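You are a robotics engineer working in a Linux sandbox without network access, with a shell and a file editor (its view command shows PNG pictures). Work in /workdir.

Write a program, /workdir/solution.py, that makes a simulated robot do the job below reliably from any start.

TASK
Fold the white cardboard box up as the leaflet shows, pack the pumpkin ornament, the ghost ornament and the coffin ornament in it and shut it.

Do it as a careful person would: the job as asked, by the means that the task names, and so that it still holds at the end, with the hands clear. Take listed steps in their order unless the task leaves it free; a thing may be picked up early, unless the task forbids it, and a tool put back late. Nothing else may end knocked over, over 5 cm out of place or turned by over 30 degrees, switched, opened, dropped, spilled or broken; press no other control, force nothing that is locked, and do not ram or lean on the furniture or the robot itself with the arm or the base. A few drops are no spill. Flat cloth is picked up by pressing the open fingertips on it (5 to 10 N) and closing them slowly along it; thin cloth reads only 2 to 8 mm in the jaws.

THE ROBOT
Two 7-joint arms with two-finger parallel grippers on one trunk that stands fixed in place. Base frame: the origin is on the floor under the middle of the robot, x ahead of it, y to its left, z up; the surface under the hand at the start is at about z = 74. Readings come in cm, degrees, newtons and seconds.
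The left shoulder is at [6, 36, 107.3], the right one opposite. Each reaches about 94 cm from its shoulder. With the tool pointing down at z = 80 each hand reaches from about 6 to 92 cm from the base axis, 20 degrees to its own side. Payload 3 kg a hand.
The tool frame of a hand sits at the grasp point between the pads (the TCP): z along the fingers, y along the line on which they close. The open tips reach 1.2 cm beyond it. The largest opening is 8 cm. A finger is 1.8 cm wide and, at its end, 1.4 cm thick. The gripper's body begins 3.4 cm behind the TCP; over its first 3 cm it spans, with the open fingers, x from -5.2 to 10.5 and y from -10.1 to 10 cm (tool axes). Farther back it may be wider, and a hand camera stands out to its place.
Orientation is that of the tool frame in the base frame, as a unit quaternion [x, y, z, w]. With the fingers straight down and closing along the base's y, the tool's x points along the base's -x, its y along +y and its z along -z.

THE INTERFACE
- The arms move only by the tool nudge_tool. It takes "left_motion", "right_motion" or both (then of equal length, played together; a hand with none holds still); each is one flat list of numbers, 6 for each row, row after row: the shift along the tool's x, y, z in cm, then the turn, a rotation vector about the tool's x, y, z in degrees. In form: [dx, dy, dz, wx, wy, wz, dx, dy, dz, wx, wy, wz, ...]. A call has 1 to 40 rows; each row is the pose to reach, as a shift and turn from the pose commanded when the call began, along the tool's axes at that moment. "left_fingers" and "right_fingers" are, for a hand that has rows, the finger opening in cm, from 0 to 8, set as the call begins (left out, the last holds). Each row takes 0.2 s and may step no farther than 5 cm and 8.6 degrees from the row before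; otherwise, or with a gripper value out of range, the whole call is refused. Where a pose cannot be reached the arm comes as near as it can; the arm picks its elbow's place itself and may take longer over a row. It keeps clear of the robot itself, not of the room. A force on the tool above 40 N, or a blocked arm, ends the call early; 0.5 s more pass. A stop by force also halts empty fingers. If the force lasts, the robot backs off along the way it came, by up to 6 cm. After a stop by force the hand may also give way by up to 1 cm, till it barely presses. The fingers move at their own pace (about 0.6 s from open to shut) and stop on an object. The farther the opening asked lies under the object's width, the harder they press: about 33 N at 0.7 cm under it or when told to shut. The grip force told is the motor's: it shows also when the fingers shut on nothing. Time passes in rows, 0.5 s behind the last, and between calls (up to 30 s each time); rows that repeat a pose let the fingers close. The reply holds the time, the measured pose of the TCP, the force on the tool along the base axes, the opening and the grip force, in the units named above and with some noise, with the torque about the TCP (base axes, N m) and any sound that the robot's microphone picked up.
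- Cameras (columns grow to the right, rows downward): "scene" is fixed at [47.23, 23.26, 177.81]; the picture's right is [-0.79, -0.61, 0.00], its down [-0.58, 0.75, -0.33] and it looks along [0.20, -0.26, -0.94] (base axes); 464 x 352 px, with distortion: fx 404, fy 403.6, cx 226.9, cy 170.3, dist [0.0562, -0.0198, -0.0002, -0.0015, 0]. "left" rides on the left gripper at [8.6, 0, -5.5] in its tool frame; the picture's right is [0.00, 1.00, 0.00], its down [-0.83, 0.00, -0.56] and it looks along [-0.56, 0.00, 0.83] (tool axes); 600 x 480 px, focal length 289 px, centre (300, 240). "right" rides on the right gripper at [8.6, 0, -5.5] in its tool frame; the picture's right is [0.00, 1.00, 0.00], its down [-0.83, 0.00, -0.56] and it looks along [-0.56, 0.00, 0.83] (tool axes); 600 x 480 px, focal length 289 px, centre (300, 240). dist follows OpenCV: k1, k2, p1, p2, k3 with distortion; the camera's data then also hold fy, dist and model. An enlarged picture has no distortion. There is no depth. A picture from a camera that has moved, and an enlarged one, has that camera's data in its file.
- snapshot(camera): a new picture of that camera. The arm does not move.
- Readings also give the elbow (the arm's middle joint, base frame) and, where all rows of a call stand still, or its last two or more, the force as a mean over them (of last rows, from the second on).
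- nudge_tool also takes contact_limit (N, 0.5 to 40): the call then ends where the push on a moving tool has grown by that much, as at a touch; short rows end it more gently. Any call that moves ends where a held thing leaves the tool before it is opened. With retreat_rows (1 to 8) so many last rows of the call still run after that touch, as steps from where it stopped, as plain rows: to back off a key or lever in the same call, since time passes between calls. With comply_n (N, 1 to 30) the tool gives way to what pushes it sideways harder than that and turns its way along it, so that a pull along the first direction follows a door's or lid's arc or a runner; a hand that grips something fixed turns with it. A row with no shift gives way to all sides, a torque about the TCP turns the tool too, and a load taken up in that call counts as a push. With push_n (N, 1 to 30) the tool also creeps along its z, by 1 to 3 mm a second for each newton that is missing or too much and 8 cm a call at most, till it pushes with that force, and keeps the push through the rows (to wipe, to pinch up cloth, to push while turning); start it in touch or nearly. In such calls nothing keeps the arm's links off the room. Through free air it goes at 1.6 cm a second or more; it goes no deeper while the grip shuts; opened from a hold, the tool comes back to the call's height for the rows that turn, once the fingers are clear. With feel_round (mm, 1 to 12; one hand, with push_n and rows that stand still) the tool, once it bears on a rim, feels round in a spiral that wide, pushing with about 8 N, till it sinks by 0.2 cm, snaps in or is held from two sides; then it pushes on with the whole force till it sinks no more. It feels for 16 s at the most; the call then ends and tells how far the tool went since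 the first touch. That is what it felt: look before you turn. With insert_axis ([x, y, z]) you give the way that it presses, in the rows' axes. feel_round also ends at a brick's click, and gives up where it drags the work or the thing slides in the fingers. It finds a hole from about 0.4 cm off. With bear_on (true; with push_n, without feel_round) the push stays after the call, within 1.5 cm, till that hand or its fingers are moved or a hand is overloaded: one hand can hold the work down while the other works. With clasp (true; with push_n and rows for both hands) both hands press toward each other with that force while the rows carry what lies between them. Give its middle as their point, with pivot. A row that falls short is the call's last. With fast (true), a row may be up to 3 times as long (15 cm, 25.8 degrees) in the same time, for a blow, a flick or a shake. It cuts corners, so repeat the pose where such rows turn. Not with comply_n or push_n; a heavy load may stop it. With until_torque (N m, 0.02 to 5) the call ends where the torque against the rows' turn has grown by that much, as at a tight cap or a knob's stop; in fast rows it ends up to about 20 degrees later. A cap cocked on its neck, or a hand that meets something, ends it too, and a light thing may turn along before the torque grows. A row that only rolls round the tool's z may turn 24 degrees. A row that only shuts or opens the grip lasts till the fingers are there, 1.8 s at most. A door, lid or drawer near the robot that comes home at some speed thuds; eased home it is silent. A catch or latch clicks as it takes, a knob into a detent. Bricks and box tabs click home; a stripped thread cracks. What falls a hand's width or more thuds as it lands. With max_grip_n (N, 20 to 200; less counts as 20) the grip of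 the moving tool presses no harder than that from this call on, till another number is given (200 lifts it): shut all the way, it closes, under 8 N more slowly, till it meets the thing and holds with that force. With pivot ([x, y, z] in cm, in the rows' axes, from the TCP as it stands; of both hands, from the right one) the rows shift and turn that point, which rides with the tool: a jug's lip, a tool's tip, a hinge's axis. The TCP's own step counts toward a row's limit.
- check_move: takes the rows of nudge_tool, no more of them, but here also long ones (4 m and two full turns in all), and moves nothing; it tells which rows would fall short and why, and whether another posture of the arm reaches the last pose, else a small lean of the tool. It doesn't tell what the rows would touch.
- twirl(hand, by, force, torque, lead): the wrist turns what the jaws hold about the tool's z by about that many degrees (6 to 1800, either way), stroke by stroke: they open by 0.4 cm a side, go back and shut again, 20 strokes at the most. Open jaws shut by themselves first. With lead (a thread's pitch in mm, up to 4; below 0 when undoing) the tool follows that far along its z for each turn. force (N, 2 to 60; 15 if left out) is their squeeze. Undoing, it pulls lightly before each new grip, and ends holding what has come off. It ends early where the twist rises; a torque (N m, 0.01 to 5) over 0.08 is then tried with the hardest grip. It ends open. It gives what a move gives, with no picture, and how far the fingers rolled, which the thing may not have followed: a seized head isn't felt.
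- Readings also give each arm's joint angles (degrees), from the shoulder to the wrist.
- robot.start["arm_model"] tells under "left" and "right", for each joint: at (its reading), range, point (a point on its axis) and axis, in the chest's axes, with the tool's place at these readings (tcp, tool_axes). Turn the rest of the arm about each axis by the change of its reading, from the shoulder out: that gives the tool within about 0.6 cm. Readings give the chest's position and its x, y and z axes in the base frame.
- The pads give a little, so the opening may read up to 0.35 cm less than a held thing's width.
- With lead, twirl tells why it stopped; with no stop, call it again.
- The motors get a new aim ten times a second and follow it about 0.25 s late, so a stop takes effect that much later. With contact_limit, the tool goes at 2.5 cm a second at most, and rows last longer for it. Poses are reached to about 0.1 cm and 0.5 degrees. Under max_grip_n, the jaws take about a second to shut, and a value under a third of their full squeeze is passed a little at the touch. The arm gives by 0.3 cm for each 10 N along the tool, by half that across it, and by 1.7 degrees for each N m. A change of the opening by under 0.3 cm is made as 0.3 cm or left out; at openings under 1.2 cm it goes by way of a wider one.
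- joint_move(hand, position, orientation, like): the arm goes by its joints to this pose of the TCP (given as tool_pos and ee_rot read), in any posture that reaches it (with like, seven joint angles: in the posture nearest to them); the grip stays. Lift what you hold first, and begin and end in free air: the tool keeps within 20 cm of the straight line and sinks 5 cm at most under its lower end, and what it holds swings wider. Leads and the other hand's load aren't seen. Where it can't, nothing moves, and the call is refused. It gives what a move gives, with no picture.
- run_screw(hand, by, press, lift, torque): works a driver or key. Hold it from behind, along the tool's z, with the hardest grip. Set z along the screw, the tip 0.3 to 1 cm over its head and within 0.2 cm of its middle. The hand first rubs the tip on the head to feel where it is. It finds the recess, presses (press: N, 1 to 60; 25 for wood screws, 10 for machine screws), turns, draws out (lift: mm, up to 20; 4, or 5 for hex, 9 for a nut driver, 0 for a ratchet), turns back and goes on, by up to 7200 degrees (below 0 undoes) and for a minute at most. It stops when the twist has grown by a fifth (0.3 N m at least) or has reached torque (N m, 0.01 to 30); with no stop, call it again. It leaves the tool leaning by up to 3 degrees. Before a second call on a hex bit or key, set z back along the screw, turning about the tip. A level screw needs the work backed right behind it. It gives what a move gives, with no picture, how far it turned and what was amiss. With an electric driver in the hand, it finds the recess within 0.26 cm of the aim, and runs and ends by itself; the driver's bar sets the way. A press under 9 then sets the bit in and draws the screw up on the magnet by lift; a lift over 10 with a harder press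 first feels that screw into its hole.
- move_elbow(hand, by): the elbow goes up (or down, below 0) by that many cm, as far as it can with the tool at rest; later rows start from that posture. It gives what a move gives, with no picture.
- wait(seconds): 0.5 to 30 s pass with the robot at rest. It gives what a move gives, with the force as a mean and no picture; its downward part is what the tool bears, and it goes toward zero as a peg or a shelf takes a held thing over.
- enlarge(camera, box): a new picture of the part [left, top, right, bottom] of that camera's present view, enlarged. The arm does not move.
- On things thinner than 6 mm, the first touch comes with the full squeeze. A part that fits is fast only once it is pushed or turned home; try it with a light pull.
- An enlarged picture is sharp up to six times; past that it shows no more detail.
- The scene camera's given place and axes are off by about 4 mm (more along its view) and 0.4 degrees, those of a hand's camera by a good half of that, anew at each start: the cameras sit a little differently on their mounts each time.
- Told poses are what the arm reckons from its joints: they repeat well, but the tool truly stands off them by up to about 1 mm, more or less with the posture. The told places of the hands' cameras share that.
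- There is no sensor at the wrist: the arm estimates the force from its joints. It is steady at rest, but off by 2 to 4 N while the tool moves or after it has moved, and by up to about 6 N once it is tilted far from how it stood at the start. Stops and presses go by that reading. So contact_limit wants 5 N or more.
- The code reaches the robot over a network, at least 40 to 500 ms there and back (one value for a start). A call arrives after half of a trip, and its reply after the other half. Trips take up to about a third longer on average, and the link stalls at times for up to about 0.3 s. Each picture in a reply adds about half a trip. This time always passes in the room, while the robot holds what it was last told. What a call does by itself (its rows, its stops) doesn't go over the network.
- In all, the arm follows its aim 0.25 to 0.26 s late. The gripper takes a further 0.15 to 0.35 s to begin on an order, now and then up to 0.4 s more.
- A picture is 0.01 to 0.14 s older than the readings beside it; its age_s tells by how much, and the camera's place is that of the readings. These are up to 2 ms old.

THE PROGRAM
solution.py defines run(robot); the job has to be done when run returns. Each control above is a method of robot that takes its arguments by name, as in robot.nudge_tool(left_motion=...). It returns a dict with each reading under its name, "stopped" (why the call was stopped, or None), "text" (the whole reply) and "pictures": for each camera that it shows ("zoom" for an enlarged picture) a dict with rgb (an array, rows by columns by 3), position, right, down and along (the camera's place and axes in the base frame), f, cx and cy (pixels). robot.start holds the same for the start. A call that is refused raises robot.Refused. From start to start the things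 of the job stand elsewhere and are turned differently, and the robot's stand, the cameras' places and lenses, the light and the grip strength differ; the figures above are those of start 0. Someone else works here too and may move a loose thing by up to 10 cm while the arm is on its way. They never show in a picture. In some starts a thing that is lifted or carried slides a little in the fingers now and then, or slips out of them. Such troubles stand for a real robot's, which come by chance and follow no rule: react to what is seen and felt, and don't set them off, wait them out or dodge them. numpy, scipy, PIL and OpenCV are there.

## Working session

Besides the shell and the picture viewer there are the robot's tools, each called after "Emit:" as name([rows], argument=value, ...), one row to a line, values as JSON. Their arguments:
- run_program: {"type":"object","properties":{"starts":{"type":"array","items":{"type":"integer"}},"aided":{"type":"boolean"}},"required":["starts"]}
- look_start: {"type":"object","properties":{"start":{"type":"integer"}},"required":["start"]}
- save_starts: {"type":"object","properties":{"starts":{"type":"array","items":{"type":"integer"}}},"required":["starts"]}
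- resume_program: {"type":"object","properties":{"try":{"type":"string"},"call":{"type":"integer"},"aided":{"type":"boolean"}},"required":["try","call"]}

Start 0 reads:
t: 0.0
left_tool_pos: [49.89, 23.63, 103.41]
left_ee_rot: [0.0, 1.0, 0.0, 0.0]
left_force: [0.0, 0.0, 0.0]
left_torque: [0.0, 0.0, 0.0]
left_grip_width: 8.0
left_grasp_force: 0.1
left_joint angles: [7.4, -13.2, 8.1, 139.0, 2.3, 54.2, 14.0]
left_elbow: [6.58, 34.79, 139.92]
right_tool_pos: [52.12, -19.09, 106.86]
right_ee_rot: [0.0, 1.0, 0.0, 0.0]
right_force: [0.0, 0.0, 0.0]
right_torque: [0.0, 0.0, 0.0]
right_grip_width: 8.0
right_grasp_force: 0.1
right_joint angles: [14.3, -9.4, 5.6, 129.6, 1.1, 59.7, 19.3]
right_elbow: [8.69, -34.48, 139.79]
chest position: [-0.01, 0.0, 107.31]
chest axes: [[1.0, 0.0, 0.0], [0.0, 1.0, 0.0], [0.0, 0.0, 1.0]]
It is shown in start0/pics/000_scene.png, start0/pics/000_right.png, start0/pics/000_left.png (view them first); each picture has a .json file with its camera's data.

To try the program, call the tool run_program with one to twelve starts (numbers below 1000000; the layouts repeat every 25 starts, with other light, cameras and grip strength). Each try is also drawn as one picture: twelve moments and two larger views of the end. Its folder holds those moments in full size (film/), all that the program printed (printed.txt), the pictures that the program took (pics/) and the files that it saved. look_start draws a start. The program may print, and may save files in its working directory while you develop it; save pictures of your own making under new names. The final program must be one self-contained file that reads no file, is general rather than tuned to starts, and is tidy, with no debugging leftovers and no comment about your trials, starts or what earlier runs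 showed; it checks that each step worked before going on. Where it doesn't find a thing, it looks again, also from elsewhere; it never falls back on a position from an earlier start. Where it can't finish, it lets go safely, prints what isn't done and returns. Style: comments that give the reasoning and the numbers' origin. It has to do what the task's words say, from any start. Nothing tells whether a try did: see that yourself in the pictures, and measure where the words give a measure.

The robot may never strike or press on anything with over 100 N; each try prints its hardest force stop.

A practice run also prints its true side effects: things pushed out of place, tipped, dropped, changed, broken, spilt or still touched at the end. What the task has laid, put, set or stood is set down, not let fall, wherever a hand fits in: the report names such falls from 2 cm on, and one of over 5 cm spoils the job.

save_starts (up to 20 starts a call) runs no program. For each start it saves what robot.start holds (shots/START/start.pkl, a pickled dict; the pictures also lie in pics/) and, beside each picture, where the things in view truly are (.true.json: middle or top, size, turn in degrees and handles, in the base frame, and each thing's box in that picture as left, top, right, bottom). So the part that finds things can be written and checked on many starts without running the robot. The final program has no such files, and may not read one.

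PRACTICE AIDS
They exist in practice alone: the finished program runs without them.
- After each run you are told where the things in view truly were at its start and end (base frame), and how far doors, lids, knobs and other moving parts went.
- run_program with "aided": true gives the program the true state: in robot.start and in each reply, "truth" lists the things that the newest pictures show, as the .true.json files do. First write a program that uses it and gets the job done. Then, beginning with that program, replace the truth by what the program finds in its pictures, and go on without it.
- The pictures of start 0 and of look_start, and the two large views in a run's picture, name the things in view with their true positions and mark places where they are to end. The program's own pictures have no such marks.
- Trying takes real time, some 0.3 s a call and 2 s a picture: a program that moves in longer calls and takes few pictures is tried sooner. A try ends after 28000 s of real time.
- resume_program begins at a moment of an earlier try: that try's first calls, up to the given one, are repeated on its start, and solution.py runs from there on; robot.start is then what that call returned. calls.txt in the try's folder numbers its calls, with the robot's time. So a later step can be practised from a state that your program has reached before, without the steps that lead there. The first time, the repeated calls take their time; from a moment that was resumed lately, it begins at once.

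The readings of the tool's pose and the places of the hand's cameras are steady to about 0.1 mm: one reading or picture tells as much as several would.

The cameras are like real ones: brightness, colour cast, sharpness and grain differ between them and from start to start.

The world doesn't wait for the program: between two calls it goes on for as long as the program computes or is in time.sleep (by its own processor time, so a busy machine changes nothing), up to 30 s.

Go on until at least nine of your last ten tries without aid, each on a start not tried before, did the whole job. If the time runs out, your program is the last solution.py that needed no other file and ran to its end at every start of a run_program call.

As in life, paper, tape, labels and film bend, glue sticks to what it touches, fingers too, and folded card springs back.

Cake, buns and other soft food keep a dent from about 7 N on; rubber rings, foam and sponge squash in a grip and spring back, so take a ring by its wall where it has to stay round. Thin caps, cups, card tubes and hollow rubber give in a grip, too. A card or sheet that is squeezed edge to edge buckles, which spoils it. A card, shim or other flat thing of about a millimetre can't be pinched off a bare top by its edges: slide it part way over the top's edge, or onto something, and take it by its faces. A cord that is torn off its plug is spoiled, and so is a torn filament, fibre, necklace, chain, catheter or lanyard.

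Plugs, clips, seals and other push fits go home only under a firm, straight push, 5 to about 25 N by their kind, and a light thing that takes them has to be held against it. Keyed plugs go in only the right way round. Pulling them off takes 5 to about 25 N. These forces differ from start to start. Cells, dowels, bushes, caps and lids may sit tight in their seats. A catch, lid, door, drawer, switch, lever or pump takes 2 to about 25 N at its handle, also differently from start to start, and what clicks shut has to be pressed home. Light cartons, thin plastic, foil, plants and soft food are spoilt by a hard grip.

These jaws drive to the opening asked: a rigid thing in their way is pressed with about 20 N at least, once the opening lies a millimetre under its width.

```bash
cd /workdir; ls -laR . | head -50; cat start0/pics/*.json
```

```text
.:
total 16
drwxr-xr-x  4 agent agent 4096 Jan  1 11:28 .
drwxr-xr-x 22 root  root  4096 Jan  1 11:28 ..
drwxr-xr-x  2 agent agent 4096 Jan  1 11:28 pics
drwxr-xr-x  3 agent agent 4096 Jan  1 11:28 start0

./pics:
total 8
drwxr-xr-x 2 agent agent 4096 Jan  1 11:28 .
drwxr-xr-x 4 agent agent 4096 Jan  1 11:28 ..

./start0:
total 12
drwxr-xr-x 3 agent agent 4096 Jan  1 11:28 .
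drwxr-xr-x 4 agent agent 4096 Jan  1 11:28 ..
drwxr-xr-x 2 agent agent 4096 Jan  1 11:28 pics

./start0/pics:
total 1156
drwxr-xr-x 2 agent agent   4096 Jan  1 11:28 .
drwxr-xr-x 3 agent agent   4096 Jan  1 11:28 ..
-rw-r--r-- 1 agent agent    193 Jan  1  1970 000_left.json
-rw-r--r-- 1 agent agent 471326 Jan  1  1970 000_left.png
-rw-r--r-- 1 agent agent    193 Jan  1  1970 000_right.json
-rw-r--r-- 1 agent agent 397666 Jan  1  1970 000_right.png
-rw-r--r-- 1 agent agent    277 Jan  1  1970 000_scene.json
-rw-r--r-- 1 agent agent 286483 Jan  1  1970 000_scene.png
{"position": [41.32, 23.65, 108.92], "right": [0.0011, 1.0, 0.0012], "down": [0.8275, -0.0015, 0.5614], "along": [0.5614, 0.0004, -0.8275], "f": 289.3, "cx": 300.0, "cy": 240.0, "age_s": 0.047}{"position": [43.61, -19.03, 112.25], "right": [0.001, 1.0, 0.0017], "down": [0.8271, -0.0018, 0.5622], "along": [0.5622, 0.0009, -0.8271], "f": 289.3, "cx": 300.0, "cy": 240.0, "age_s": 0.037}{"position": [47.23, 23.26, 177.81], "right": [-0.7902, -0.6128, 0.0], "down": [-0.5786, 0.7461, -0.3295], "along": [0.2019, -0.2604, -0.9441], "f": 404.0, "cx": 226.9, "cy": 170.3, "fy": 403.6, "dist": [0.0562, -0.0198, -0.0002, -0.0015, 0], "model": "radial", "age_s": 0.024}
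```

View /workdir/start0/pics/000_scene.png

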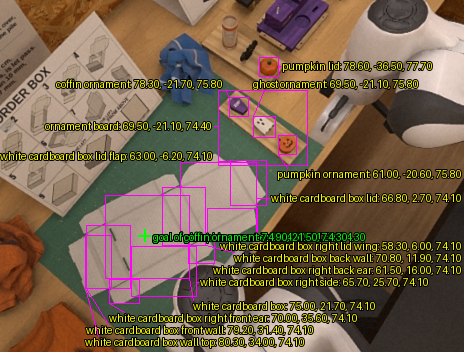

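View /workdir/start0/pics/000_right.png

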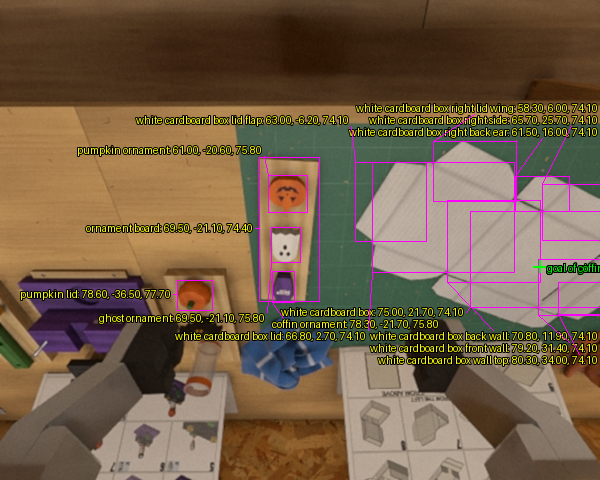

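View /workdir/start0/pics/000_left.png

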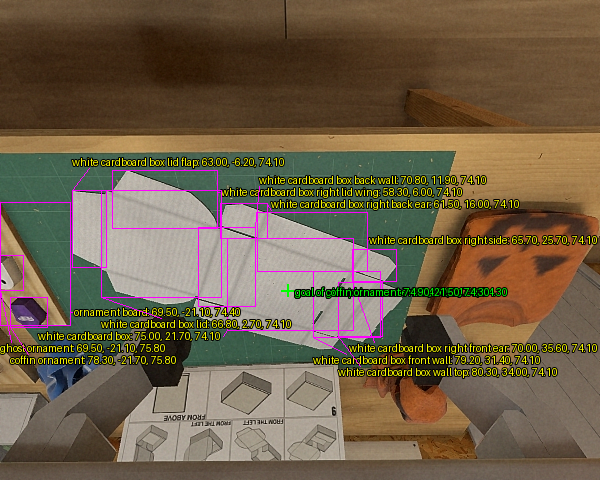

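Emit:
save_starts(starts=[0,1,2,3,4,5,6,7,8,9,10,11,12,13,14,15,16,17,18,19])

```text
shots/0: start.pkl, pics/000_scene.true.json, pics/000_right.true.json, pics/000_left.true.json
shots/1: start.pkl, pics/000_scene.true.json, pics/000_right.true.json, pics/000_left.true.json
shots/2: start.pkl, pics/000_scene.true.json, pics/000_right.true.json, pics/000_left.true.json
shots/3: start.pkl, pics/000_scene.true.json, pics/000_right.true.json, pics/000_left.true.json
shots/4: start.pkl, pics/000_scene.true.json, pics/000_right.true.json, pics/000_left.true.json
shots/5: start.pkl, pics/000_scene.true.json, pics/000_right.true.json, pics/000_left.true.json
shots/6: start.pkl, pics/000_scene.true.json, pics/000_right.true.json, pics/000_left.true.json
shots/7: start.pkl, pics/000_scene.true.json, pics/000_right.true.json, pics/000_left.true.json
shots/8: start.pkl, pics/000_scene.true.json, pics/000_right.true.json, pics/000_left.true.json
shots/9: start.pkl, pics/000_scene.true.json, pics/000_right.true.json, pics/000_left.true.json
shots/10: start.pkl, pics/000_scene.true.json, pics/000_right.true.json, pics/000_left.true.json
shots/11: start.pkl, pics/000_scene.true.json, pics/000_right.true.json, pics/000_left.true.json
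shots/12: start.pkl, pics/000_scene.true.json, pics/000_right.true.json, pics/000_left.true.json
shots/13: start.pkl, pics/000_scene.true.json, pics/000_right.true.json, pics/000_left.true.json
shots/14: start.pkl, pics/000_scene.true.json, pics/000_right.true.json, pics/000_left.true.json
shots/15: start.pkl, pics/000_scene.true.json, pics/000_right.true.json, pics/000_left.true.json
shots/16: start.pkl, pics/000_scene.true.json, pics/000_right.true.json, pics/000_left.true.json
shots/17: start.pkl, pics/000_scene.true.json, pics/000_right.true.json, pics/000_left.true.json
shots/18: start.pkl, pics/000_scene.true.json, pics/000_right.true.json, pics/000_left.true.json
shots/19: start.pkl, pics/000_scene.true.json, pics/000_right.true.json, pics/000_left.true.json
```

```bash
cd /workdir; ls -R shots | head -30; cat shots/0/pics/*scene*.true.json; nproc; free -g; python3 -V; pip list 2>/dev/null
```

```text
shots:
0
1
10
11
12
13
14
15
16
17
18
19
2
3
4
5
6
7
8
9

shots/0:
pics
start.pkl

shots/0/pics:
000_left.json
000_left.png
000_left.true.json
{"time_s": 0.0, "things": [{"name": "white cardboard box", "centre": [75.0, 21.7, 74.1], "size": [15.3, 16.3, 0.3], "yaw": 157.0, "tilt": 0, "foot_top_z": [74.0, 74.3], "box": [105, 195, 189, 278]}, {"name": "pumpkin ornament", "centre": [61.0, -20.6, 75.8], "size": [5.1, 4.8, 1.8], "yaw": -94.0, "tilt": 0, "foot_top_z": [74.9, 76.7], "box": [278, 135, 296, 154]}, {"name": "white cardboard box inside", "top": [74.9, 21.5, 74.3], "size": [12.6, 12.6], "yaw": 157.0}, {"name": "ghost ornament", "centre": [69.5, -21.1, 75.8], "size": [4.2, 5.4, 1.8], "yaw": -94.0, "tilt": 0, "foot_top_z": [74.9, 76.7], "box": [253, 116, 275, 137]}, {"name": "coffin ornament", "centre": [78.3, -21.7, 75.8], "size": [3.8, 5.4, 1.8], "yaw": -94.0,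 "tilt": 0, "foot_top_z": [74.9, 76.7], "box": [229, 97, 248, 116]}, {"name": "white cardboard box right back ear", "centre": [61.5, 16.0, 74.1], "handles": [[61.1, 13.9, 74.1]], "moves": "turns", "axis": [-0.92, 0.4, 0.0], "pivot": [62.6, 18.5, 74.1], "now": 0.0, "shut_open": [90.0, 0.0], "box": [188, 237, 214, 263]}, {"name": "white cardboard box right side", "centre": [65.7, 25.7, 74.1], "moves": "turns", "axis": [0.4, 0.92, 0.0], "pivot": [68.0, 24.7, 74.1], "now": -0.0, "shut_open": [90.0, 0.0], "box": [131, 246, 196, 296]}, {"name": "white cardboard box right lid wing", "centre": [58.3, 6.0, 74.1], "handles": [[56.6, 5.5, 74.1]], "moves": "turns", "axis": [0.4, 0.92, 0.0], "pivot": [60.2, 5.5, 74.1], "now": 0.0, "shut_open": [90.0, 0.0], "box": [207, 208, 257, 239]}, {"name": "white cardboard box lid flap", "centre": [63.0, -6.2, 74.1], "handles": [[62.5, -7.4, 74.1]], "moves": "turns", "axis": [-0.92, 0.4, 0.0], "pivot": [63.8, -4.3, 74.1], "now": 0.0, "shut_open": [90.0, 0.0], "box": [230, 160, 266, 205]}, {"name": "ornament board", "centre": [69.5, -21.1, 74.4], "size": [8.0, 26.0, 0.9], "yaw": -94.0, "tilt": 0, "foot_top_z": [74.0, 74.9], "box": [218, 90, 307, 165]}, {"name": "white cardboard box right front ear", "centre": [70.0, 35.6, 74.1], "handles": [[71.3, 37.5, 74.1]], "moves": "turns", "axis": [0.92, -0.4, 0.0], "pivot": [68.8, 32.9, 74.1], "now": -0.0, "shut_open": [90.0, 0.0], "box": [109, 279, 139, 303]}, {"name": "white cardboard box back wall", "centre": [70.8, 11.9, 74.1], "moves": "turns", "axis": [-0.92, 0.4, 0.0], "pivot": [71.8, 14.2, 74.1], "now": -0.0, "shut_open": [90.0, 0.0], "box": [162, 187, 205, 245]}, {"name": "white cardboard box lid", "centre": [66.8, 2.7, 74.1], "moves": "turns", "axis": [-0.92, 0.4, 0.0], "pivot": [69.8, 9.7, 74.1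], "now": 0.0, "shut_open": [90.0, 0.0], "box": [180, 162, 256, 235]}, {"name": "white cardboard box front wall", "centre": [79.2, 31.4, 74.1], "moves": "turns", "axis": [0.92, -0.4, 0.0], "pivot": [78.2, 29.2, 74.1], "now": -0.0, "shut_open": [90.0, 0.0], "box": [86, 225, 130, 288]}, {"name": "pumpkin lid", "centre": [78.6, -36.5, 77.7], "size": [5.5, 5.5, 5.1], "yaw": -90.0, "tilt": 0, "foot_top_z": [75.2, 80.3], "box": [259, 57, 278, 76]}, {"name": "white cardboard box wall top", "centre": [80.3, 34.0, 74.1], "moves": "turns", "axis": [0.92, -0.4, 0.0], "pivot": [80.2, 33.7, 74.1], "now": -0.0, "shut_open": [90.0, 0.0], "box": [85, 235, 111, 288]}]}2
               total        used        free      shared  buff/cache   available
Mem:               3           0           3           0           0           3
Swap:              0           0           0
Python 3.13.15
```

Emit:
save_starts(starts=[20,21,22,23,24])

```text
shots/20: start.pkl, pics/000_scene.true.json, pics/000_right.true.json, pics/000_left.true.json
shots/21: start.pkl, pics/000_scene.true.json, pics/000_right.true.json, pics/000_left.true.json
shots/22: start.pkl, pics/000_scene.true.json, pics/000_right.true.json, pics/000_left.true.json
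shots/23: start.pkl, pics/000_scene.true.json, pics/000_right.true.json, pics/000_left.true.json
shots/24: start.pkl, pics/000_scene.true.json, pics/000_right.true.json, pics/000_left.true.json
```

```bash
cd /workdir; python3 -c "
import json,pickle
for cam in ['scene','left','right']:
    d=json.load(open(f'shots/0/pics/000_{cam}.true.json'))
    print(cam)
    for t in d['things']: print('  ',t)
s=pickle.load(open('shots/0/start.pkl','rb'))
for k,v in s.items():
    if k!='pictures': print(k,':',v)
print({k:{kk:(vv if kk!='rgb' else vv.shape) for kk,vv in v.items()} for k,v in s['pictures'].items()})
"; python3 -c "
import numpy,scipy,cv2,PIL;print(numpy.__version__,scipy.__version__,cv2.__version__,PIL.__version__)
import matplotlib"
```

```text
scene
   {'name': 'white cardboard box', 'centre': [75.0, 21.7, 74.1], 'size': [15.3, 16.3, 0.3], 'yaw': 157.0, 'tilt': 0, 'foot_top_z': [74.0, 74.3], 'box': [105, 195, 189, 278]}
   {'name': 'pumpkin ornament', 'centre': [61.0, -20.6, 75.8], 'size': [5.1, 4.8, 1.8], 'yaw': -94.0, 'tilt': 0, 'foot_top_z': [74.9, 76.7], 'box': [278, 135, 296, 154]}
   {'name': 'white cardboard box inside', 'top': [74.9, 21.5, 74.3], 'size': [12.6, 12.6], 'yaw': 157.0}
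   {'name': 'ghost ornament', 'centre': [69.5, -21.1, 75.8], 'size': [4.2, 5.4, 1.8], 'yaw': -94.0, 'tilt': 0, 'foot_top_z': [74.9, 76.7], 'box': [253, 116, 275, 137]}
   {'name': 'coffin ornament', 'centre': [78.3, -21.7, 75.8], 'size': [3.8, 5.4, 1.8], 'yaw': -94.0, 'tilt': 0, 'foot_top_z': [74.9, 76.7], 'box': [229, 97, 248, 116]}
   {'name': 'white cardboard box right back ear', 'centre': [61.5, 16.0, 74.1], 'handles': [[61.1, 13.9, 74.1]], 'moves': 'turns', 'axis': [-0.92, 0.4, 0.0], 'pivot': [62.6, 18.5, 74.1], 'now': 0.0, 'shut_open': [90.0, 0.0], 'box': [188, 237, 214, 263]}
   {'name': 'white cardboard box right side', 'centre': [65.7, 25.7, 74.1], 'moves': 'turns', 'axis': [0.4, 0.92, 0.0], 'pivot': [68.0, 24.7, 74.1], 'now': -0.0, 'shut_open': [90.0, 0.0], 'box': [131, 246, 196, 296]}
   {'name': 'white cardboard box right lid wing', 'centre': [58.3, 6.0, 74.1], 'handles': [[56.6, 5.5, 74.1]], 'moves': 'turns', 'axis': [0.4, 0.92, 0.0], 'pivot': [60.2, 5.5, 74.1], 'now': 0.0, 'shut_open': [90.0, 0.0], 'box': [207, 208, 257, 239]}
   {'name': 'white cardboard box lid flap', 'centre': [63.0, -6.2, 74.1], 'handles': [[62.5, -7.4, 74.1]], 'moves': 'turns', 'axis': [-0.92, 0.4, 0.0], 'pivot': [63.8, -4.3, 74.1], 'now': 0.0, 'shut_open': [90.0, 0.0], 'box': [230, 160, 266, 205]}
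   {'name': 'ornament board', 'centre': [69.5, -21.1, 74.4], 'size': [8.0, 26.0, 0.9], 'yaw': -94.0, 'tilt': 0, 'foot_top_z': [74.0, 74.9], 'box': [218, 90, 307, 165]}
   {'name': 'white cardboard box right front ear', 'centre': [70.0, 35.6, 74.1], 'handles': [[71.3, 37.5, 74.1]], 'moves': 'turns', 'axis': [0.92, -0.4, 0.0], 'pivot': [68.8, 32.9, 74.1], 'now': -0.0, 'shut_open': [90.0, 0.0], 'box': [109, 279, 139, 303]}
   {'name': 'white cardboard box back wall', 'centre': [70.8, 11.9, 74.1], 'moves': 'turns', 'axis': [-0.92, 0.4, 0.0], 'pivot': [71.8, 14.2, 74.1], 'now': -0.0, 'shut_open': [90.0, 0.0], 'box': [162, 187, 205, 245]}
   {'name': 'white cardboard box lid', 'centre': [66.8, 2.7, 74.1], 'moves': 'turns', 'axis': [-0.92, 0.4, 0.0], 'pivot': [69.8, 9.7, 74.1], 'now': 0.0, 'shut_open': [90.0, 0.0], 'box': [180, 162, 256, 235]}
   {'name': 'white cardboard box front wall', 'centre': [79.2, 31.4, 74.1], 'moves': 'turns', 'axis': [0.92, -0.4, 0.0], 'pivot': [78.2, 29.2, 74.1], 'now': -0.0, 'shut_open': [90.0, 0.0], 'box': [86, 225, 130, 288]}
   {'name': 'pumpkin lid', 'centre': [78.6, -36.5, 77.7], 'size': [5.5, 5.5, 5.1], 'yaw': -90.0, 'tilt': 0, 'foot_top_z': [75.2, 80.3], 'box': [259, 57, 278, 76]}
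   {'name': 'white cardboard box wall top', 'centre': [80.3, 34.0, 74.1], 'moves': 'turns', 'axis': [0.92, -0.4, 0.0], 'pivot': [80.2, 33.7, 74.1], 'now': -0.0, 'shut_open': [90.0, 0.0], 'box': [85, 235, 111, 288]}
left
   {'name': 'white cardboard box', 'centre': [75.0, 21.7, 74.1], 'size': [15.3, 16.3, 0.3], 'yaw': 157.0, 'tilt': 0, 'foot_top_z': [74.0, 74.3], 'box': [227, 238, 353, 330]}
   {'name': 'pumpkin ornament', 'centre': [61.0, -20.6, 75.8], 'size': [5.1, 4.8, 1.8], 'yaw': -94.0, 'tilt': 0, 'foot_top_z': [74.9, 76.7]}
   {'name': 'white cardboard box inside', 'top': [74.9, 21.5, 74.3], 'size': [12.6, 12.6], 'yaw': 157.0}
   {'name': 'ghost ornament', 'centre': [69.5, -21.1, 75.8], 'size': [4.2, 5.4, 1.8], 'yaw': -94.0, 'tilt': 0, 'foot_top_z': [74.9, 76.7], 'box': [0, 255, 23, 290]}
   {'name': 'coffin ornament', 'centre': [78.3, -21.7, 75.8], 'size': [3.8, 5.4, 1.8], 'yaw': -94.0, 'tilt': 0, 'foot_top_z': [74.9, 76.7], 'box': [10, 297, 47, 327]}
   {'name': 'white cardboard box right back ear', 'centre': [61.5, 16.0, 74.1], 'handles': [[61.1, 13.9, 74.1]], 'moves': 'turns', 'axis': [-0.92, 0.4, 0.0], 'pivot': [62.6, 18.5, 74.1], 'now': 0.0, 'shut_open': [90.0, 0.0], 'box': [220, 203, 267, 238]}
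   {'name': 'white cardboard box right side', 'centre': [65.7, 25.7, 74.1], 'moves': 'turns', 'axis': [0.4, 0.92, 0.0], 'pivot': [68.0, 24.7, 74.1], 'now': -0.0, 'shut_open': [90.0, 0.0], 'box': [257, 212, 367, 271]}
   {'name': 'white cardboard box right lid wing', 'centre': [58.3, 6.0, 74.1], 'handles': [[56.6, 5.5, 74.1]], 'moves': 'turns', 'axis': [0.4, 0.92, 0.0], 'pivot': [60.2, 5.5, 74.1], 'now': 0.0, 'shut_open': [90.0, 0.0], 'box': [112, 170, 217, 228]}
   {'name': 'white cardboard box lid flap', 'centre': [63.0, -6.2, 74.1], 'handles': [[62.5, -7.4, 74.1]], 'moves': 'turns', 'axis': [-0.92, 0.4, 0.0], 'pivot': [63.8, -4.3, 74.1], 'now': 0.0, 'shut_open': [90.0, 0.0], 'box': [72, 190, 106, 267]}
   {'name': 'ornament board', 'centre': [69.5, -21.1, 74.4], 'size': [8.0, 26.0, 0.9], 'yaw': -94.0, 'tilt': 0, 'foot_top_z': [74.0, 74.9], 'box': [0, 202, 70, 325]}
   {'name': 'white cardboard box right front ear', 'centre': [70.0, 35.6, 74.1], 'handles': [[71.3, 37.5, 74.1]], 'moves': 'turns', 'axis': [0.92, -0.4, 0.0], 'pivot': [68.8, 32.9, 74.1], 'now': -0.0, 'shut_open': [90.0, 0.0], 'box': [352, 249, 396, 281]}
   {'name': 'white cardboard box back wall', 'centre': [70.8, 11.9, 74.1], 'moves': 'turns', 'axis': [-0.92, 0.4, 0.0], 'pivot': [71.8, 14.2, 74.1], 'now': -0.0, 'shut_open': [90.0, 0.0], 'box': [198, 227, 255, 306]}
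   {'name': 'white cardboard box lid', 'centre': [66.8, 2.7, 74.1], 'moves': 'turns', 'axis': [-0.92, 0.4, 0.0], 'pivot': [69.8, 9.7, 74.1], 'now': 0.0, 'shut_open': [90.0, 0.0], 'box': [101, 190, 221, 297]}
   {'name': 'white cardboard box front wall', 'centre': [79.2, 31.4, 74.1], 'moves': 'turns', 'axis': [0.92, -0.4, 0.0], 'pivot': [78.2, 29.2, 74.1], 'now': -0.0, 'shut_open': [90.0, 0.0], 'box': [313, 271, 380, 337]}
   {'name': 'pumpkin lid', 'centre': [78.6, -36.5, 77.7], 'size': [5.5, 5.5, 5.1], 'yaw': -90.0, 'tilt': 0, 'foot_top_z': [75.2, 80.3]}
   {'name': 'white cardboard box wall top', 'centre': [80.3, 34.0, 74.1], 'moves': 'turns', 'axis': [0.92, -0.4, 0.0], 'pivot': [80.2, 33.7, 74.1], 'now': -0.0, 'shut_open': [90.0, 0.0], 'box': [338, 282, 382, 336]}
right
   {'name': 'white cardboard box', 'centre': [75.0, 21.7, 74.1], 'size': [15.3, 16.3, 0.3], 'yaw': 157.0, 'tilt': 0, 'foot_top_z': [74.0, 74.3], 'box': [470, 211, 600, 307]}
   {'name': 'pumpkin ornament', 'centre': [61.0, -20.6, 75.8], 'size': [5.1, 4.8, 1.8], 'yaw': -94.0, 'tilt': 0, 'foot_top_z': [74.9, 76.7], 'box': [268, 175, 307, 212]}
   {'name': 'white cardboard box inside', 'top': [74.9, 21.5, 74.3], 'size': [12.6, 12.6], 'yaw': 157.0}
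   {'name': 'ghost ornament', 'centre': [69.5, -21.1, 75.8], 'size': [4.2, 5.4, 1.8], 'yaw': -94.0, 'tilt': 0, 'foot_top_z': [74.9, 76.7], 'box': [271, 227, 300, 262]}
   {'name': 'coffin ornament', 'centre': [78.3, -21.7, 75.8], 'size': [3.8, 5.4, 1.8], 'yaw': -94.0, 'tilt': 0, 'foot_top_z': [74.9, 76.7], 'box': [272, 271, 294, 302]}
   {'name': 'white cardboard box right back ear', 'centre': [61.5, 16.0, 74.1], 'handles': [[61.1, 13.9, 74.1]], 'moves': 'turns', 'axis': [-0.92, 0.4, 0.0], 'pivot': [62.6, 18.5, 74.1], 'now': 0.0, 'shut_open': [90.0, 0.0], 'box': [515, 176, 569, 211]}
   {'name': 'white cardboard box right side', 'centre': [65.7, 25.7, 74.1], 'moves': 'turns', 'axis': [0.4, 0.92, 0.0], 'pivot': [68.0, 24.7, 74.1], 'now': -0.0, 'shut_open': [90.0, 0.0], 'box': [542, 184, 600, 240]}
   {'name': 'white cardboard box right lid wing', 'centre': [58.3, 6.0, 74.1], 'handles': [[56.6, 5.5, 74.1]], 'moves': 'turns', 'axis': [0.4, 0.92, 0.0], 'pivot': [60.2, 5.5, 74.1], 'now': 0.0, 'shut_open': [90.0, 0.0], 'box': [433, 141, 516, 201]}
   {'name': 'white cardboard box lid flap', 'centre': [63.0, -6.2, 74.1], 'handles': [[62.5, -7.4, 74.1]], 'moves': 'turns', 'axis': [-0.92, 0.4, 0.0], 'pivot': [63.8, -4.3, 74.1], 'now': 0.0, 'shut_open': [90.0, 0.0], 'box': [355, 162, 426, 241]}
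   {'name': 'ornament board', 'centre': [69.5, -21.1, 74.4], 'size': [8.0, 26.0, 0.9], 'yaw': -94.0, 'tilt': 0, 'foot_top_z': [74.0, 74.9], 'box': [259, 157, 319, 301]}
   {'name': 'white cardboard box right front ear', 'centre': [70.0, 35.6, 74.1], 'handles': [[71.3, 37.5, 74.1]], 'moves': 'turns', 'axis': [0.92, -0.4, 0.0], 'pivot': [68.8, 32.9, 74.1], 'now': -0.0, 'shut_open': [90.0, 0.0]}
   {'name': 'white cardboard box back wall', 'centre': [70.8, 11.9, 74.1], 'moves': 'turns', 'axis': [-0.92, 0.4, 0.0], 'pivot': [71.8, 14.2, 74.1], 'now': -0.0, 'shut_open': [90.0, 0.0], 'box': [447, 200, 540, 282]}
   {'name': 'white cardboard box lid', 'centre': [66.8, 2.7, 74.1], 'moves': 'turns', 'axis': [-0.92, 0.4, 0.0], 'pivot': [69.8, 9.7, 74.1], 'now': 0.0, 'shut_open': [90.0, 0.0], 'box': [372, 162, 514, 272]}
   {'name': 'white cardboard box front wall', 'centre': [79.2, 31.4, 74.1], 'moves': 'turns', 'axis': [0.92, -0.4, 0.0], 'pivot': [78.2, 29.2, 74.1], 'now': -0.0, 'shut_open': [90.0, 0.0], 'box': [538, 259, 600, 315]}
   {'name': 'pumpkin lid', 'centre': [78.6, -36.5, 77.7], 'size': [5.5, 5.5, 5.1], 'yaw': -90.0, 'tilt': 0, 'foot_top_z': [75.2, 80.3], 'box': [177, 280, 212, 310]}
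   {'name': 'white cardboard box wall top', 'centre': [80.3, 34.0, 74.1], 'moves': 'turns', 'axis': [0.92, -0.4, 0.0], 'pivot': [80.2, 33.7, 74.1], 'now': -0.0, 'shut_open': [90.0, 0.0], 'box': [558, 282, 600, 314]}
stopped : None
text : t: 0.0
left_tool_pos: [49.89, 23.63, 103.41]
left_ee_rot: [0.0, 1.0, 0.0, 0.0]
left_force: [0.0, 0.0, 0.0]
left_torque: [0.0, 0.0, 0.0]
left_grip_width: 8.0
left_grasp_force: 0.1
left_joint angles: [7.4, -13.2, 8.1, 139.0, 2.3, 54.2, 14.0]
left_elbow: [6.58, 34.79, 139.92]
right_tool_pos: [52.12, -19.09, 106.86]
right_ee_rot: [0.0, 1.0, 0.0, 0.0]
right_force: [0.0, 0.0, 0.0]
right_torque: [0.0, 0.0, 0.0]
right_grip_width: 8.0
right_grasp_force: 0.1
right_joint angles: [14.3, -9.4, 5.6, 129.6, 1.1, 59.7, 19.3]
right_elbow: [8.69, -34.48, 139.79]
chest position: [-0.01, 0.0, 107.31]
chest axes: [[1.0, 0.0, 0.0], [0.0, 1.0, 0.0], [0.0, 0.0, 1.0]]
t : 0.0
left_tool_pos : [49.89, 23.63, 103.41]
left_ee_rot : [0.0, 1.0, 0.0, 0.0]
left_force : [0.0, 0.0, 0.0]
left_torque : [0.0, 0.0, 0.0]
left_grip_width : 8.0
left_grasp_force : 0.1
left_joint angles : [7.4, -13.2, 8.1, 139.0, 2.3, 54.2, 14.0]
left_elbow : [6.58, 34.79, 139.92]
right_tool_pos : [52.12, -19.09, 106.86]
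right_ee_rot : [0.0, 1.0, 0.0, 0.0]
right_force : [0.0, 0.0, 0.0]
right_torque : [0.0, 0.0, 0.0]
right_grip_width : 8.0
right_grasp_force : 0.1
right_joint angles : [14.3, -9.4, 5.6, 129.6, 1.1, 59.7, 19.3]
right_elbow : [8.69, -34.48, 139.79]
chest position : [-0.01, 0.0, 107.31]
chest axes : [[1.0, 0.0, 0.0], [0.0, 1.0, 0.0], [0.0, 0.0, 1.0]]
arm_model : {'left': {'at': [7.45, -13.23, 8.09, 139.0, 2.3, 54.17, 13.97], 'range': [[-164.0, 164.0], [-99.0, 99.0], [-164.0, 164.0], [6.0, 174.0], [-164.0, 164.0], [-33.0, 179.0], [-209.0, 119.0]], 'point': [[6.0, 36.0, 0.0], [6.0, 36.0, 0.0], [-1.17, 36.94, 30.76], [6.56, 34.75, 32.63], [41.36, 25.74, 16.81], [41.36, 25.74, 16.81], [49.89, 23.62, 6.1]], 'axis': [[0.0, 0.0, -1.0], [0.1296, 0.9916, 0.0], [0.227, -0.0297, -0.9735], [0.2642, 0.9639, 0.0322], [-0.7863, 0.196, 0.586], [0.2416, 0.9704, -0.0002], [0.0007, 0.0001, 1.0]], 'slides': [False, False, False, False, False, False, False], 'tcp': [49.89, 23.62, -3.9], 'tool_axes': [[-1.0, 0.0002, 0.0007], [0.0002, 1.0, -0.0001], [-0.0007, -0.0001, -1.0]]}, 'right': {'at': [14.28, -9.37, 5.63, 129.64, 1.07, 59.68, 19.29], 'range': [[-164.0, 164.0], [-99.0, 99.0], [-164.0, 164.0], [6.0, 174.0], [-164.0, 164.0], [-33.0, 179.0], [-209.0, 119.0]], 'point': [[6.0, -36.0, 0.0], [6.0, -36.0, 0.0], [1.01, -37.27, 31.18], [8.66, -34.49, 32.52], [43.83, -22.01, 20.26], [43.83, -22.01, 20.26], [52.14, -19.1, 9.56]], 'axis': [[0.0, 0.0, 1.0], [-0.2466, 0.9691, 0.0], [-0.1578, -0.0402, 0.9866], [-0.3393, 0.9405, -0.016], [0.8148, 0.2854, -0.5046], [-0.3304, 0.9438, 0.0002], [0.0001, 0.0003, -1.0]], 'slides': [False, False, False, False, False, False, False], 'tcp': [52.14, -19.1, -0.44], 'tool_axes': [[-1.0, -0.0001, -0.0001], [-0.0001, 1.0, 0.0003], [0.0001, 0.0003, -1.0]]}}
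{'scene': {'position': array([ 47.23,  23.26, 177.81]), 'right': array([-0.7902, -0.6128,  0.    ]), 'down': array([-0.5786,  0.7461, -0.3295]), 'along': array([ 0.2019, -0.2604, -0.9441]), 'f': 404.0, 'cx': 226.9, 'cy': 170.3, 'fy': 403.6, 'dist': array([ 0.0562, -0.0198, -0.0002, -0.0015,  0.    ]), 'model': 'radial', 'age_s': 0.024, 'rgb': (352, 464, 3)}, 'right': {'position': array([ 43.61, -19.03, 112.25]), 'right': array([0.001 , 1.    , 0.0017]), 'down': array([ 0.8271, -0.0018,  0.5622]), 'along': array([ 0.5622,  0.0009, -0.8271]), 'f': 289.3, 'cx': 300.0, 'cy': 240.0, 'age_s': 0.037, 'rgb': (480, 600, 3)}, 'left': {'position': array([ 41.32,  23.65, 108.92]), 'right': array([0.0011, 1.    , 0.0012]), 'down': array([ 0.8275, -0.0015,  0.5614]), 'along': array([ 5.614e-01,  4.000e-04, -8.275e-01]), 'f': 289.3, 'cx': 300.0, 'cy': 240.0, 'age_s': 0.047, 'rgb': (480, 600, 3)}}
2.3.5 1.16.1 4.12.0 12.3.0Traceback (most recent call last):
  File "<string>", line 3, in <module>
    import matplotlib
ModuleNotFoundError: No module named 'matplotlib'
```

```bash
cd /workdir; mkdir -p v; python3 -c "
from PIL import Image
import numpy as np
ims=[Image.open(f'shots/{i}/pics/000_scene.png').convert('RGB') for i in range(12)]
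print([i.size for i in ims])
W,H=464,352
o=Image.new('RGB',(W*4,H*3))
for i,m in enumerate(ims): o.paste(m.resize((W,H)),((i%4)*W,(i//4)*H))
o.save('v/a.png')
"
```

```text
[(464, 352), (464, 352), (464, 352), (464, 352), (464, 352), (464, 352), (464, 352), (464, 352), (464, 352), (464, 352), (464, 352), (464, 352)]
```

View /workdir/v/a.png

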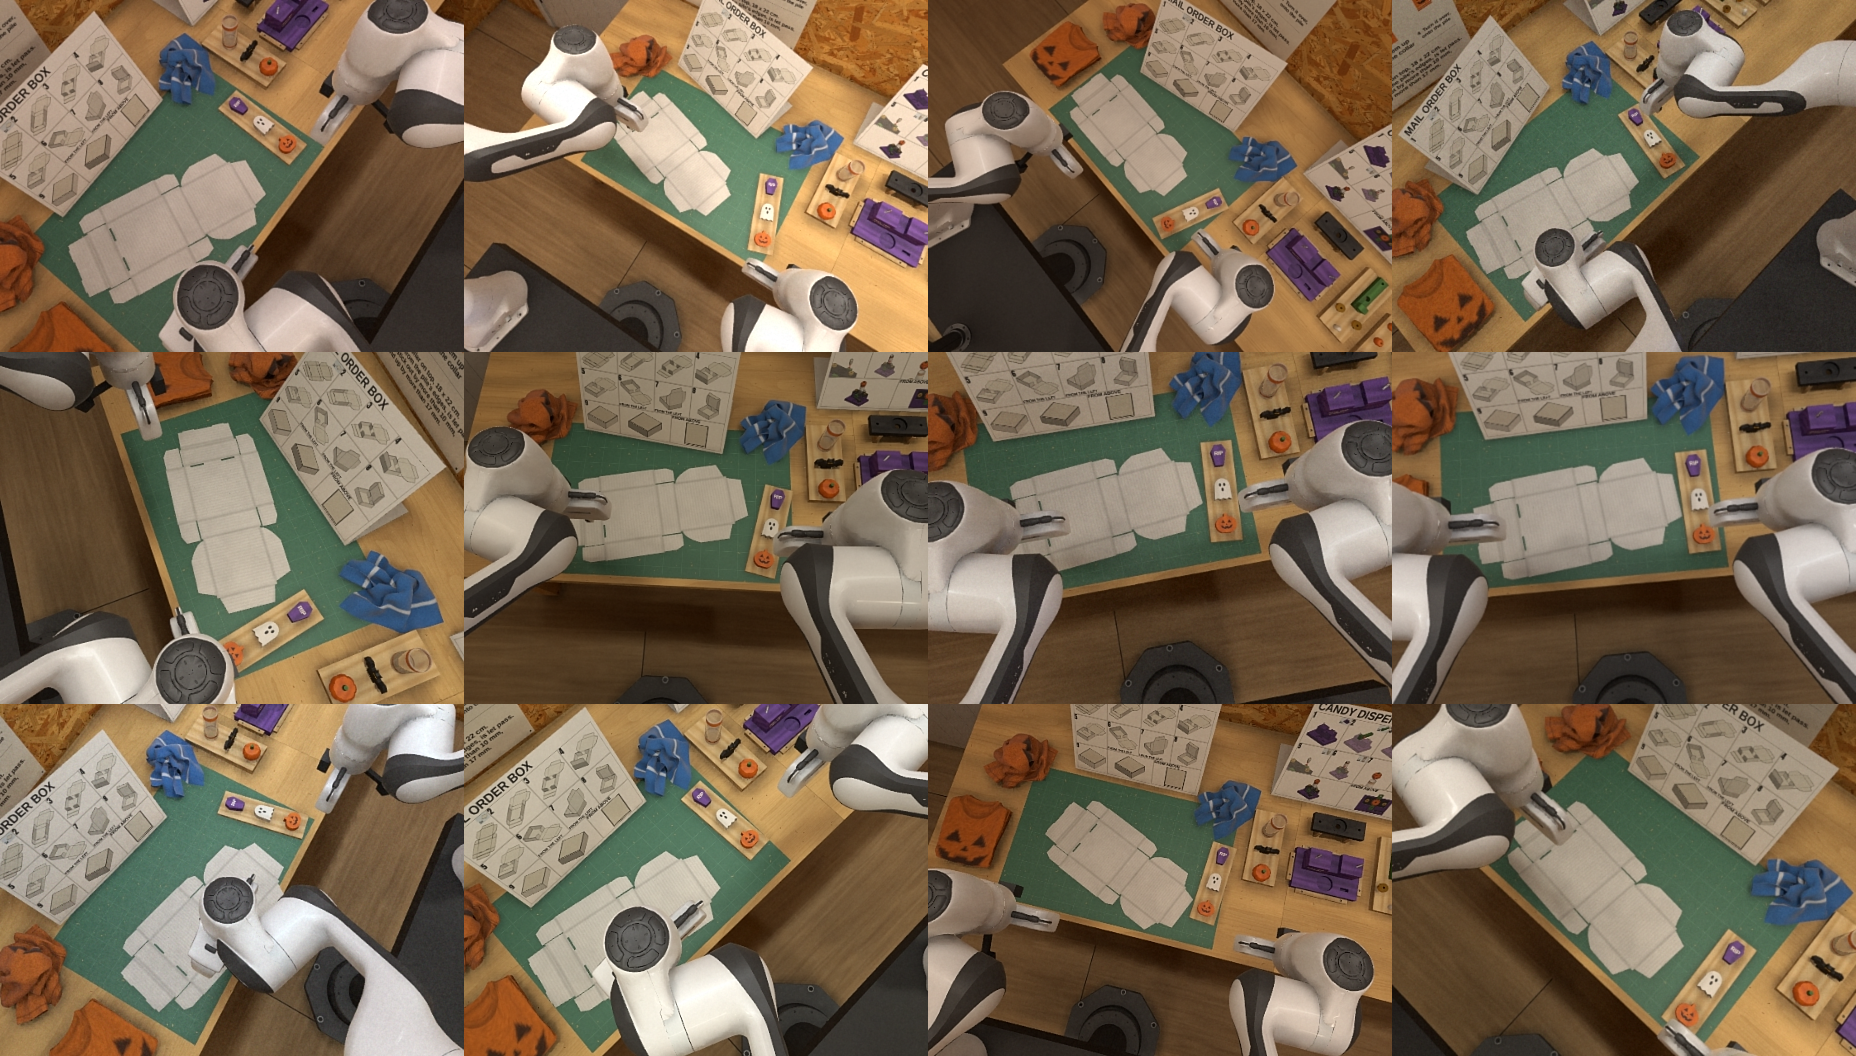

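```bash
cd /workdir; python3 -c "
import json,pickle
for s in range(25):
    T={}
    for cam in ['scene','left','right']:
        d=json.load(open(f'shots/{s}/pics/000_{cam}.true.json'))
        for t in d['things']: T[t['name']]=t
    st=pickle.load(open(f'shots/{s}/start.pkl','rb'))
    b=T['white cardboard box']
    print(s,b['centre'],b['size'],b['yaw'],'| board',T['ornament board']['centre'],T['ornament board']['yaw'],[(T[n+' ornament']['centre'][:2],T[n+' ornament']['yaw']) for n in ('pumpkin','ghost','coffin')],st['left_tool_pos'],st['right_tool_pos'],st['chest position'])
    if s==0: names=set(T)
    names|=set(T)
print(names)
"
cat > solution.py <<'E'
import numpy as np
def run(robot):
    r=robot.enlarge(camera='scene',box=[0,0,180,220])
    r=robot.enlarge(camera='scene',box=[0,90,100,220])
    r=robot.enlarge(camera='scene',box=[60,10,170,150])
    r=robot.enlarge(camera='scene',box=[60,140,280,310])
    r=robot.enlarge(camera='left',box=[110,350,360,480])
    r=robot.enlarge(camera='left',box=[60,150,410,360])
    print(r['text'])
E
```

```text
0 [75.0, 21.7, 74.1] [15.3, 16.3, 0.3] 157.0 | board [69.5, -21.1, 74.4] -94.0 [([61.0, -20.6], -94.0), ([69.5, -21.1], -94.0), ([78.3, -21.7], -94.0)] [49.89, 23.63, 103.41] [52.12, -19.09, 106.86] [-0.01, 0.0, 107.31]
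1 [73.7, 24.5, 74.1] [15.3, 16.3, 0.3] 161.0 | board [69.0, -20.7, 74.4] -72.0 [([60.8, -23.4], -72.0), ([69.0, -20.7], -72.0), ([77.4, -18.0], -72.0)] [64.0, 27.95, 102.38] [48.79, -28.35, 97.46] [0.01, 0.01, 107.3]
2 [69.1, 23.2, 74.1] [15.3, 16.3, 0.3] -180.0 | board [66.6, -19.9, 74.4] -107.0 [([58.4, -17.4], -107.0), ([66.6, -19.9], -107.0), ([75.0, -22.4], -107.0)] [48.67, 17.58, 102.22] [61.47, -32.32, 97.67] [-0.01, -0.0, 107.3]
3 [72.1, 22.9, 74.1] [15.3, 16.3, 0.3] 167.0 | board [66.7, -19.9, 74.4] -101.0 [([58.2, -18.2], -101.0), ([66.7, -19.9], -101.0), ([75.3, -21.6], -101.0)] [47.77, 27.36, 101.48] [63.06, -20.66, 104.4] [-0.01, -0.01, 107.3]
4 [71.7, 18.3, 74.1] [15.3, 16.3, 0.3] 173.0 | board [68.6, -20.4, 74.4] -80.0 [([60.1, -21.8], -80.0), ([68.6, -20.4], -80.0), ([77.2, -19.0], -80.0)] [58.57, 24.46, 104.75] [53.05, -25.73, 99.36] [0.01, -0.01, 107.31]
5 [69.8, 8.2, 74.1] [15.3, 16.3, 0.3] -169.0 | board [66.7, -30.6, 74.4] -103.0 [([58.3, -28.8], -103.0), ([66.7, -30.6], -103.0), ([75.3, -32.6], -103.0)] [59.51, 16.17, 100.49] [52.41, -33.64, 106.88] [0.0, 0.01, 107.29]
6 [69.9, 18.0, 74.1] [15.3, 16.3, 0.3] -175.0 | board [69.6, -20.1, 74.4] -95.0 [([61.1, -19.3], -95.0), ([69.6, -20.1], -95.0), ([78.4, -20.9], -95.0)] [62.47, 23.23, 103.13] [60.87, -25.91, 103.34] [-0.01, -0.0, 107.28]
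7 [67.4, 16.0, 74.1] [15.3, 16.3, 0.3] -173.0 | board [69.4, -21.1, 74.4] -88.0 [([60.8, -21.4], -88.0), ([69.4, -21.1], -88.0), ([78.2, -20.8], -88.0)] [60.27, 27.46, 106.96] [60.14, -25.94, 102.22] [0.01, -0.0, 107.29]
8 [66.5, 21.2, 74.1] [15.3, 16.3, 0.3] 166.0 | board [66.2, -20.7, 74.4] -79.0 [([57.8, -22.3], -79.0), ([66.2, -20.7], -79.0), ([74.9, -19.1], -79.0)] [57.12, 18.07, 97.64] [51.6, -22.73, 100.07] [0.02, -0.01, 107.31]
9 [70.4, 23.5, 74.1] [15.3, 16.3, 0.3] 171.0 | board [72.9, -22.0, 74.4] -87.0 [([64.4, -22.5], -87.0), ([72.9, -22.0], -87.0), ([81.7, -21.5], -87.0)] [55.86, 14.9, 106.82] [61.43, -32.11, 104.06] [0.0, -0.01, 107.31]
10 [74.2, 13.9, 74.1] [15.3, 16.3, 0.3] 156.0 | board [72.7, -23.1, 74.4] -95.0 [([64.1, -22.3], -95.0), ([72.7, -23.1], -95.0), ([81.4, -23.8], -95.0)] [49.96, 20.07, 108.19] [54.71, -35.49, 101.46] [-0.0, 0.0, 107.28]
11 [67.1, 22.7, 74.1] [15.3, 16.3, 0.3] 174.0 | board [66.7, -19.8, 74.4] -88.0 [([58.1, -20.1], -88.0), ([66.7, -19.8], -88.0), ([75.5, -19.5], -88.0)] [61.84, 25.07, 108.01] [50.78, -25.31, 103.94] [-0.02, 0.0, 107.29]
12 [73.1, 16.3, 74.1] [15.3, 16.3, 0.3] 151.0 | board [70.8, -23.0, 74.4] -99.0 [([62.3, -21.7], -99.0), ([70.8, -23.0], -99.0), ([79.4, -24.4], -99.0)] [53.76, 15.82, 98.38] [56.59, -35.5, 99.98] [-0.01, 0.0, 107.31]
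13 [71.7, 7.2, 74.1] [15.3, 16.3, 0.3] 1.0 | board [69.2, -18.1, 74.4] -83.0 [([60.6, -19.1], -83.0), ([69.2, -18.1], -83.0), ([77.9, -17.0], -83.0)] [58.33, 18.59, 106.77] [55.96, -24.63, 103.95] [-0.02, 0.01, 107.31]
14 [65.5, 20.1, 74.1] [15.3, 16.3, 0.3] 170.0 | board [72.4, -20.0, 74.4] -84.0 [([63.8, -20.9], -84.0), ([72.4, -20.0], -84.0), ([81.1, -19.1], -84.0)] [46.06, 24.85, 104.01] [55.25, -23.51, 98.71] [0.02, 0.01, 107.3]Traceback (most recent call last):
  File "<string>", line 10, in <module>
    print(s,b['centre'],b['size'],b['yaw'],'| board',T['ornament board']['centre'],T['ornament board']['yaw'],[(T[n+' ornament']['centre'][:2],T[n+' ornament']['yaw']) for n in ('pumpkin','ghost','coffin')],st['left_tool_pos'],st['right_tool_pos'],st['chest position'])
                                                     ~^^^^^^^^^^^^^^^^^^
KeyError: 'ornament board'
```

Emit:
run_program(starts=[0])

```text
start 0: the program ran to its end; ended at 1 s after 6 calls; force stops 0; side effects: none; picture: runs/003_start0/film.png
truly, at the start (base frame, cm): white cardboard box middle [75.0, 21.7, 74.1], turned 157.0 degrees; pumpkin ornament middle [61.0, -20.6, 75.8], turned -94.0 degrees; white cardboard box inside top [74.9, 21.5, 74.3], turned 157.0 degrees; ghost ornament middle [69.5, -21.1, 75.8], turned -94.0 degrees; coffin ornament middle [78.3, -21.7, 75.8], turned -94.0 degrees; white cardboard box right back ear middle [61.5, 16.0, 74.1], turned to 0.0 degrees (shut 90.0, open 0.0); white cardboard box right side middle [65.7, 25.7, 74.1], turned to -0.0 degrees (shut 90.0, open 0.0); white cardboard box right lid wing middle [58.3, 6.0, 74.1], turned to 0.0 degrees (shut 90.0, open 0.0); white cardboard box lid flap middle [63.0, -6.2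, 74.1], turned to 0.0 degrees (shut 90.0, open 0.0); ornament board middle [69.5, -21.1, 74.4], turned -94.0 degrees; white cardboard box right front ear middle [70.0, 35.6, 74.1], turned to -0.0 degrees (shut 90.0, open 0.0); white cardboard box back wall middle [70.8, 11.9, 74.1], turned to -0.0 degrees (shut 90.0, open 0.0); white cardboard box lid middle [66.8, 2.7, 74.1], turned to 0.0 degrees (shut 90.0, open 0.0); white cardboard box front wall middle [79.2, 31.4, 74.1], turned to -0.0 degrees (shut 90.0, open 0.0); pumpkin lid middle [78.6, -36.5, 77.7], turned -90.0 degrees; white cardboard box wall top middle [80.3, 34.0, 74.1], turned to -0.0 degrees (shut 90.0, open 0.0)
truly, at the end (base frame, cm): white cardboard box middle [75.0, 21.7, 74.1], turned 157.0 degrees; pumpkin ornament middle [61.0, -20.6, 75.8], turned -94.0 degrees; white cardboard box inside top [74.9, 21.5, 74.3], turned 157.0 degrees; ghost ornament middle [69.5, -21.1, 75.8], turned -94.0 degrees; coffin ornament middle [78.3, -21.7, 75.8], turned -94.0 degrees; white cardboard box right back ear middle [61.5, 16.0, 74.1], turned to 0.0 degrees (shut 90.0, open 0.0); white cardboard box right side middle [65.7, 25.7, 74.1], turned to -0.0 degrees (shut 90.0, open 0.0); white cardboard box right lid wing middle [58.3, 6.0, 74.1], turned to 0.0 degrees (shut 90.0, open 0.0); white cardboard box lid flap middle [63.0, -6.2, 74.1], turned to 0.0 degrees (shut 90.0, open 0.0); ornament board middle [69.5, -21.1, 74.4], turned -94.0 degrees; white cardboard box right front ear middle [70.0, 35.6, 74.1], turned to -0.0 degrees (shut 90.0, open 0.0); white cardboard box back wall middle [70.8, 11.9, 74.1], turned to -0.0 degrees (shut 90.0, open 0.0); white cardboard box lid middle [66.8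, 2.7, 74.1], turned to 0.0 degrees (shut 90.0, open 0.0); white cardboard box front wall middle [79.2, 31.4, 74.1], turned to -0.0 degrees (shut 90.0, open 0.0); pumpkin lid middle [78.6, -36.5, 77.7], turned -90.0 degrees; white cardboard box wall top middle [80.3, 34.0, 74.1], turned to -0.0 degrees (shut 90.0, open 0.0)
truly, parts that move: white cardboard box right back ear turns from 90 (shut) to 0 (open) degrees: 0 at the start, 0 to 0 on the way, 0 at the end; white cardboard box right side turns from 90 (shut) to 0 (open) degrees: -0 at the start, -0 to -0 on the way, -0 at the end; white cardboard box right lid wing turns from 90 (shut) to 0 (open) degrees: 0 at the start, 0 to 0 on the way, 0 at the end; white cardboard box lid flap turns from 90 (shut) to 0 (open) degrees: 0 at the start, 0 to 0 on the way, 0 at the end; white cardboard box right front ear turns from 90 (shut) to 0 (open) degrees: -0 at the start, -0 to -0 on the way, -0 at the end; white cardboard box back wall turns from 90 (shut) to 0 (open) degrees: -0 at the start, -0 to -0 on the way, -0 at the end; white cardboard box lid turns from 90 (shut) to 0 (open) degrees: 0 at the start, 0 to 0 on the way, 0 at the end; white cardboard box front wall turns from 90 (shut) to 0 (open) degrees: -0 at the start, -0 to -0 on the way, -0 at the end
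1.71 times; it has an f, cx and cy of its own
```

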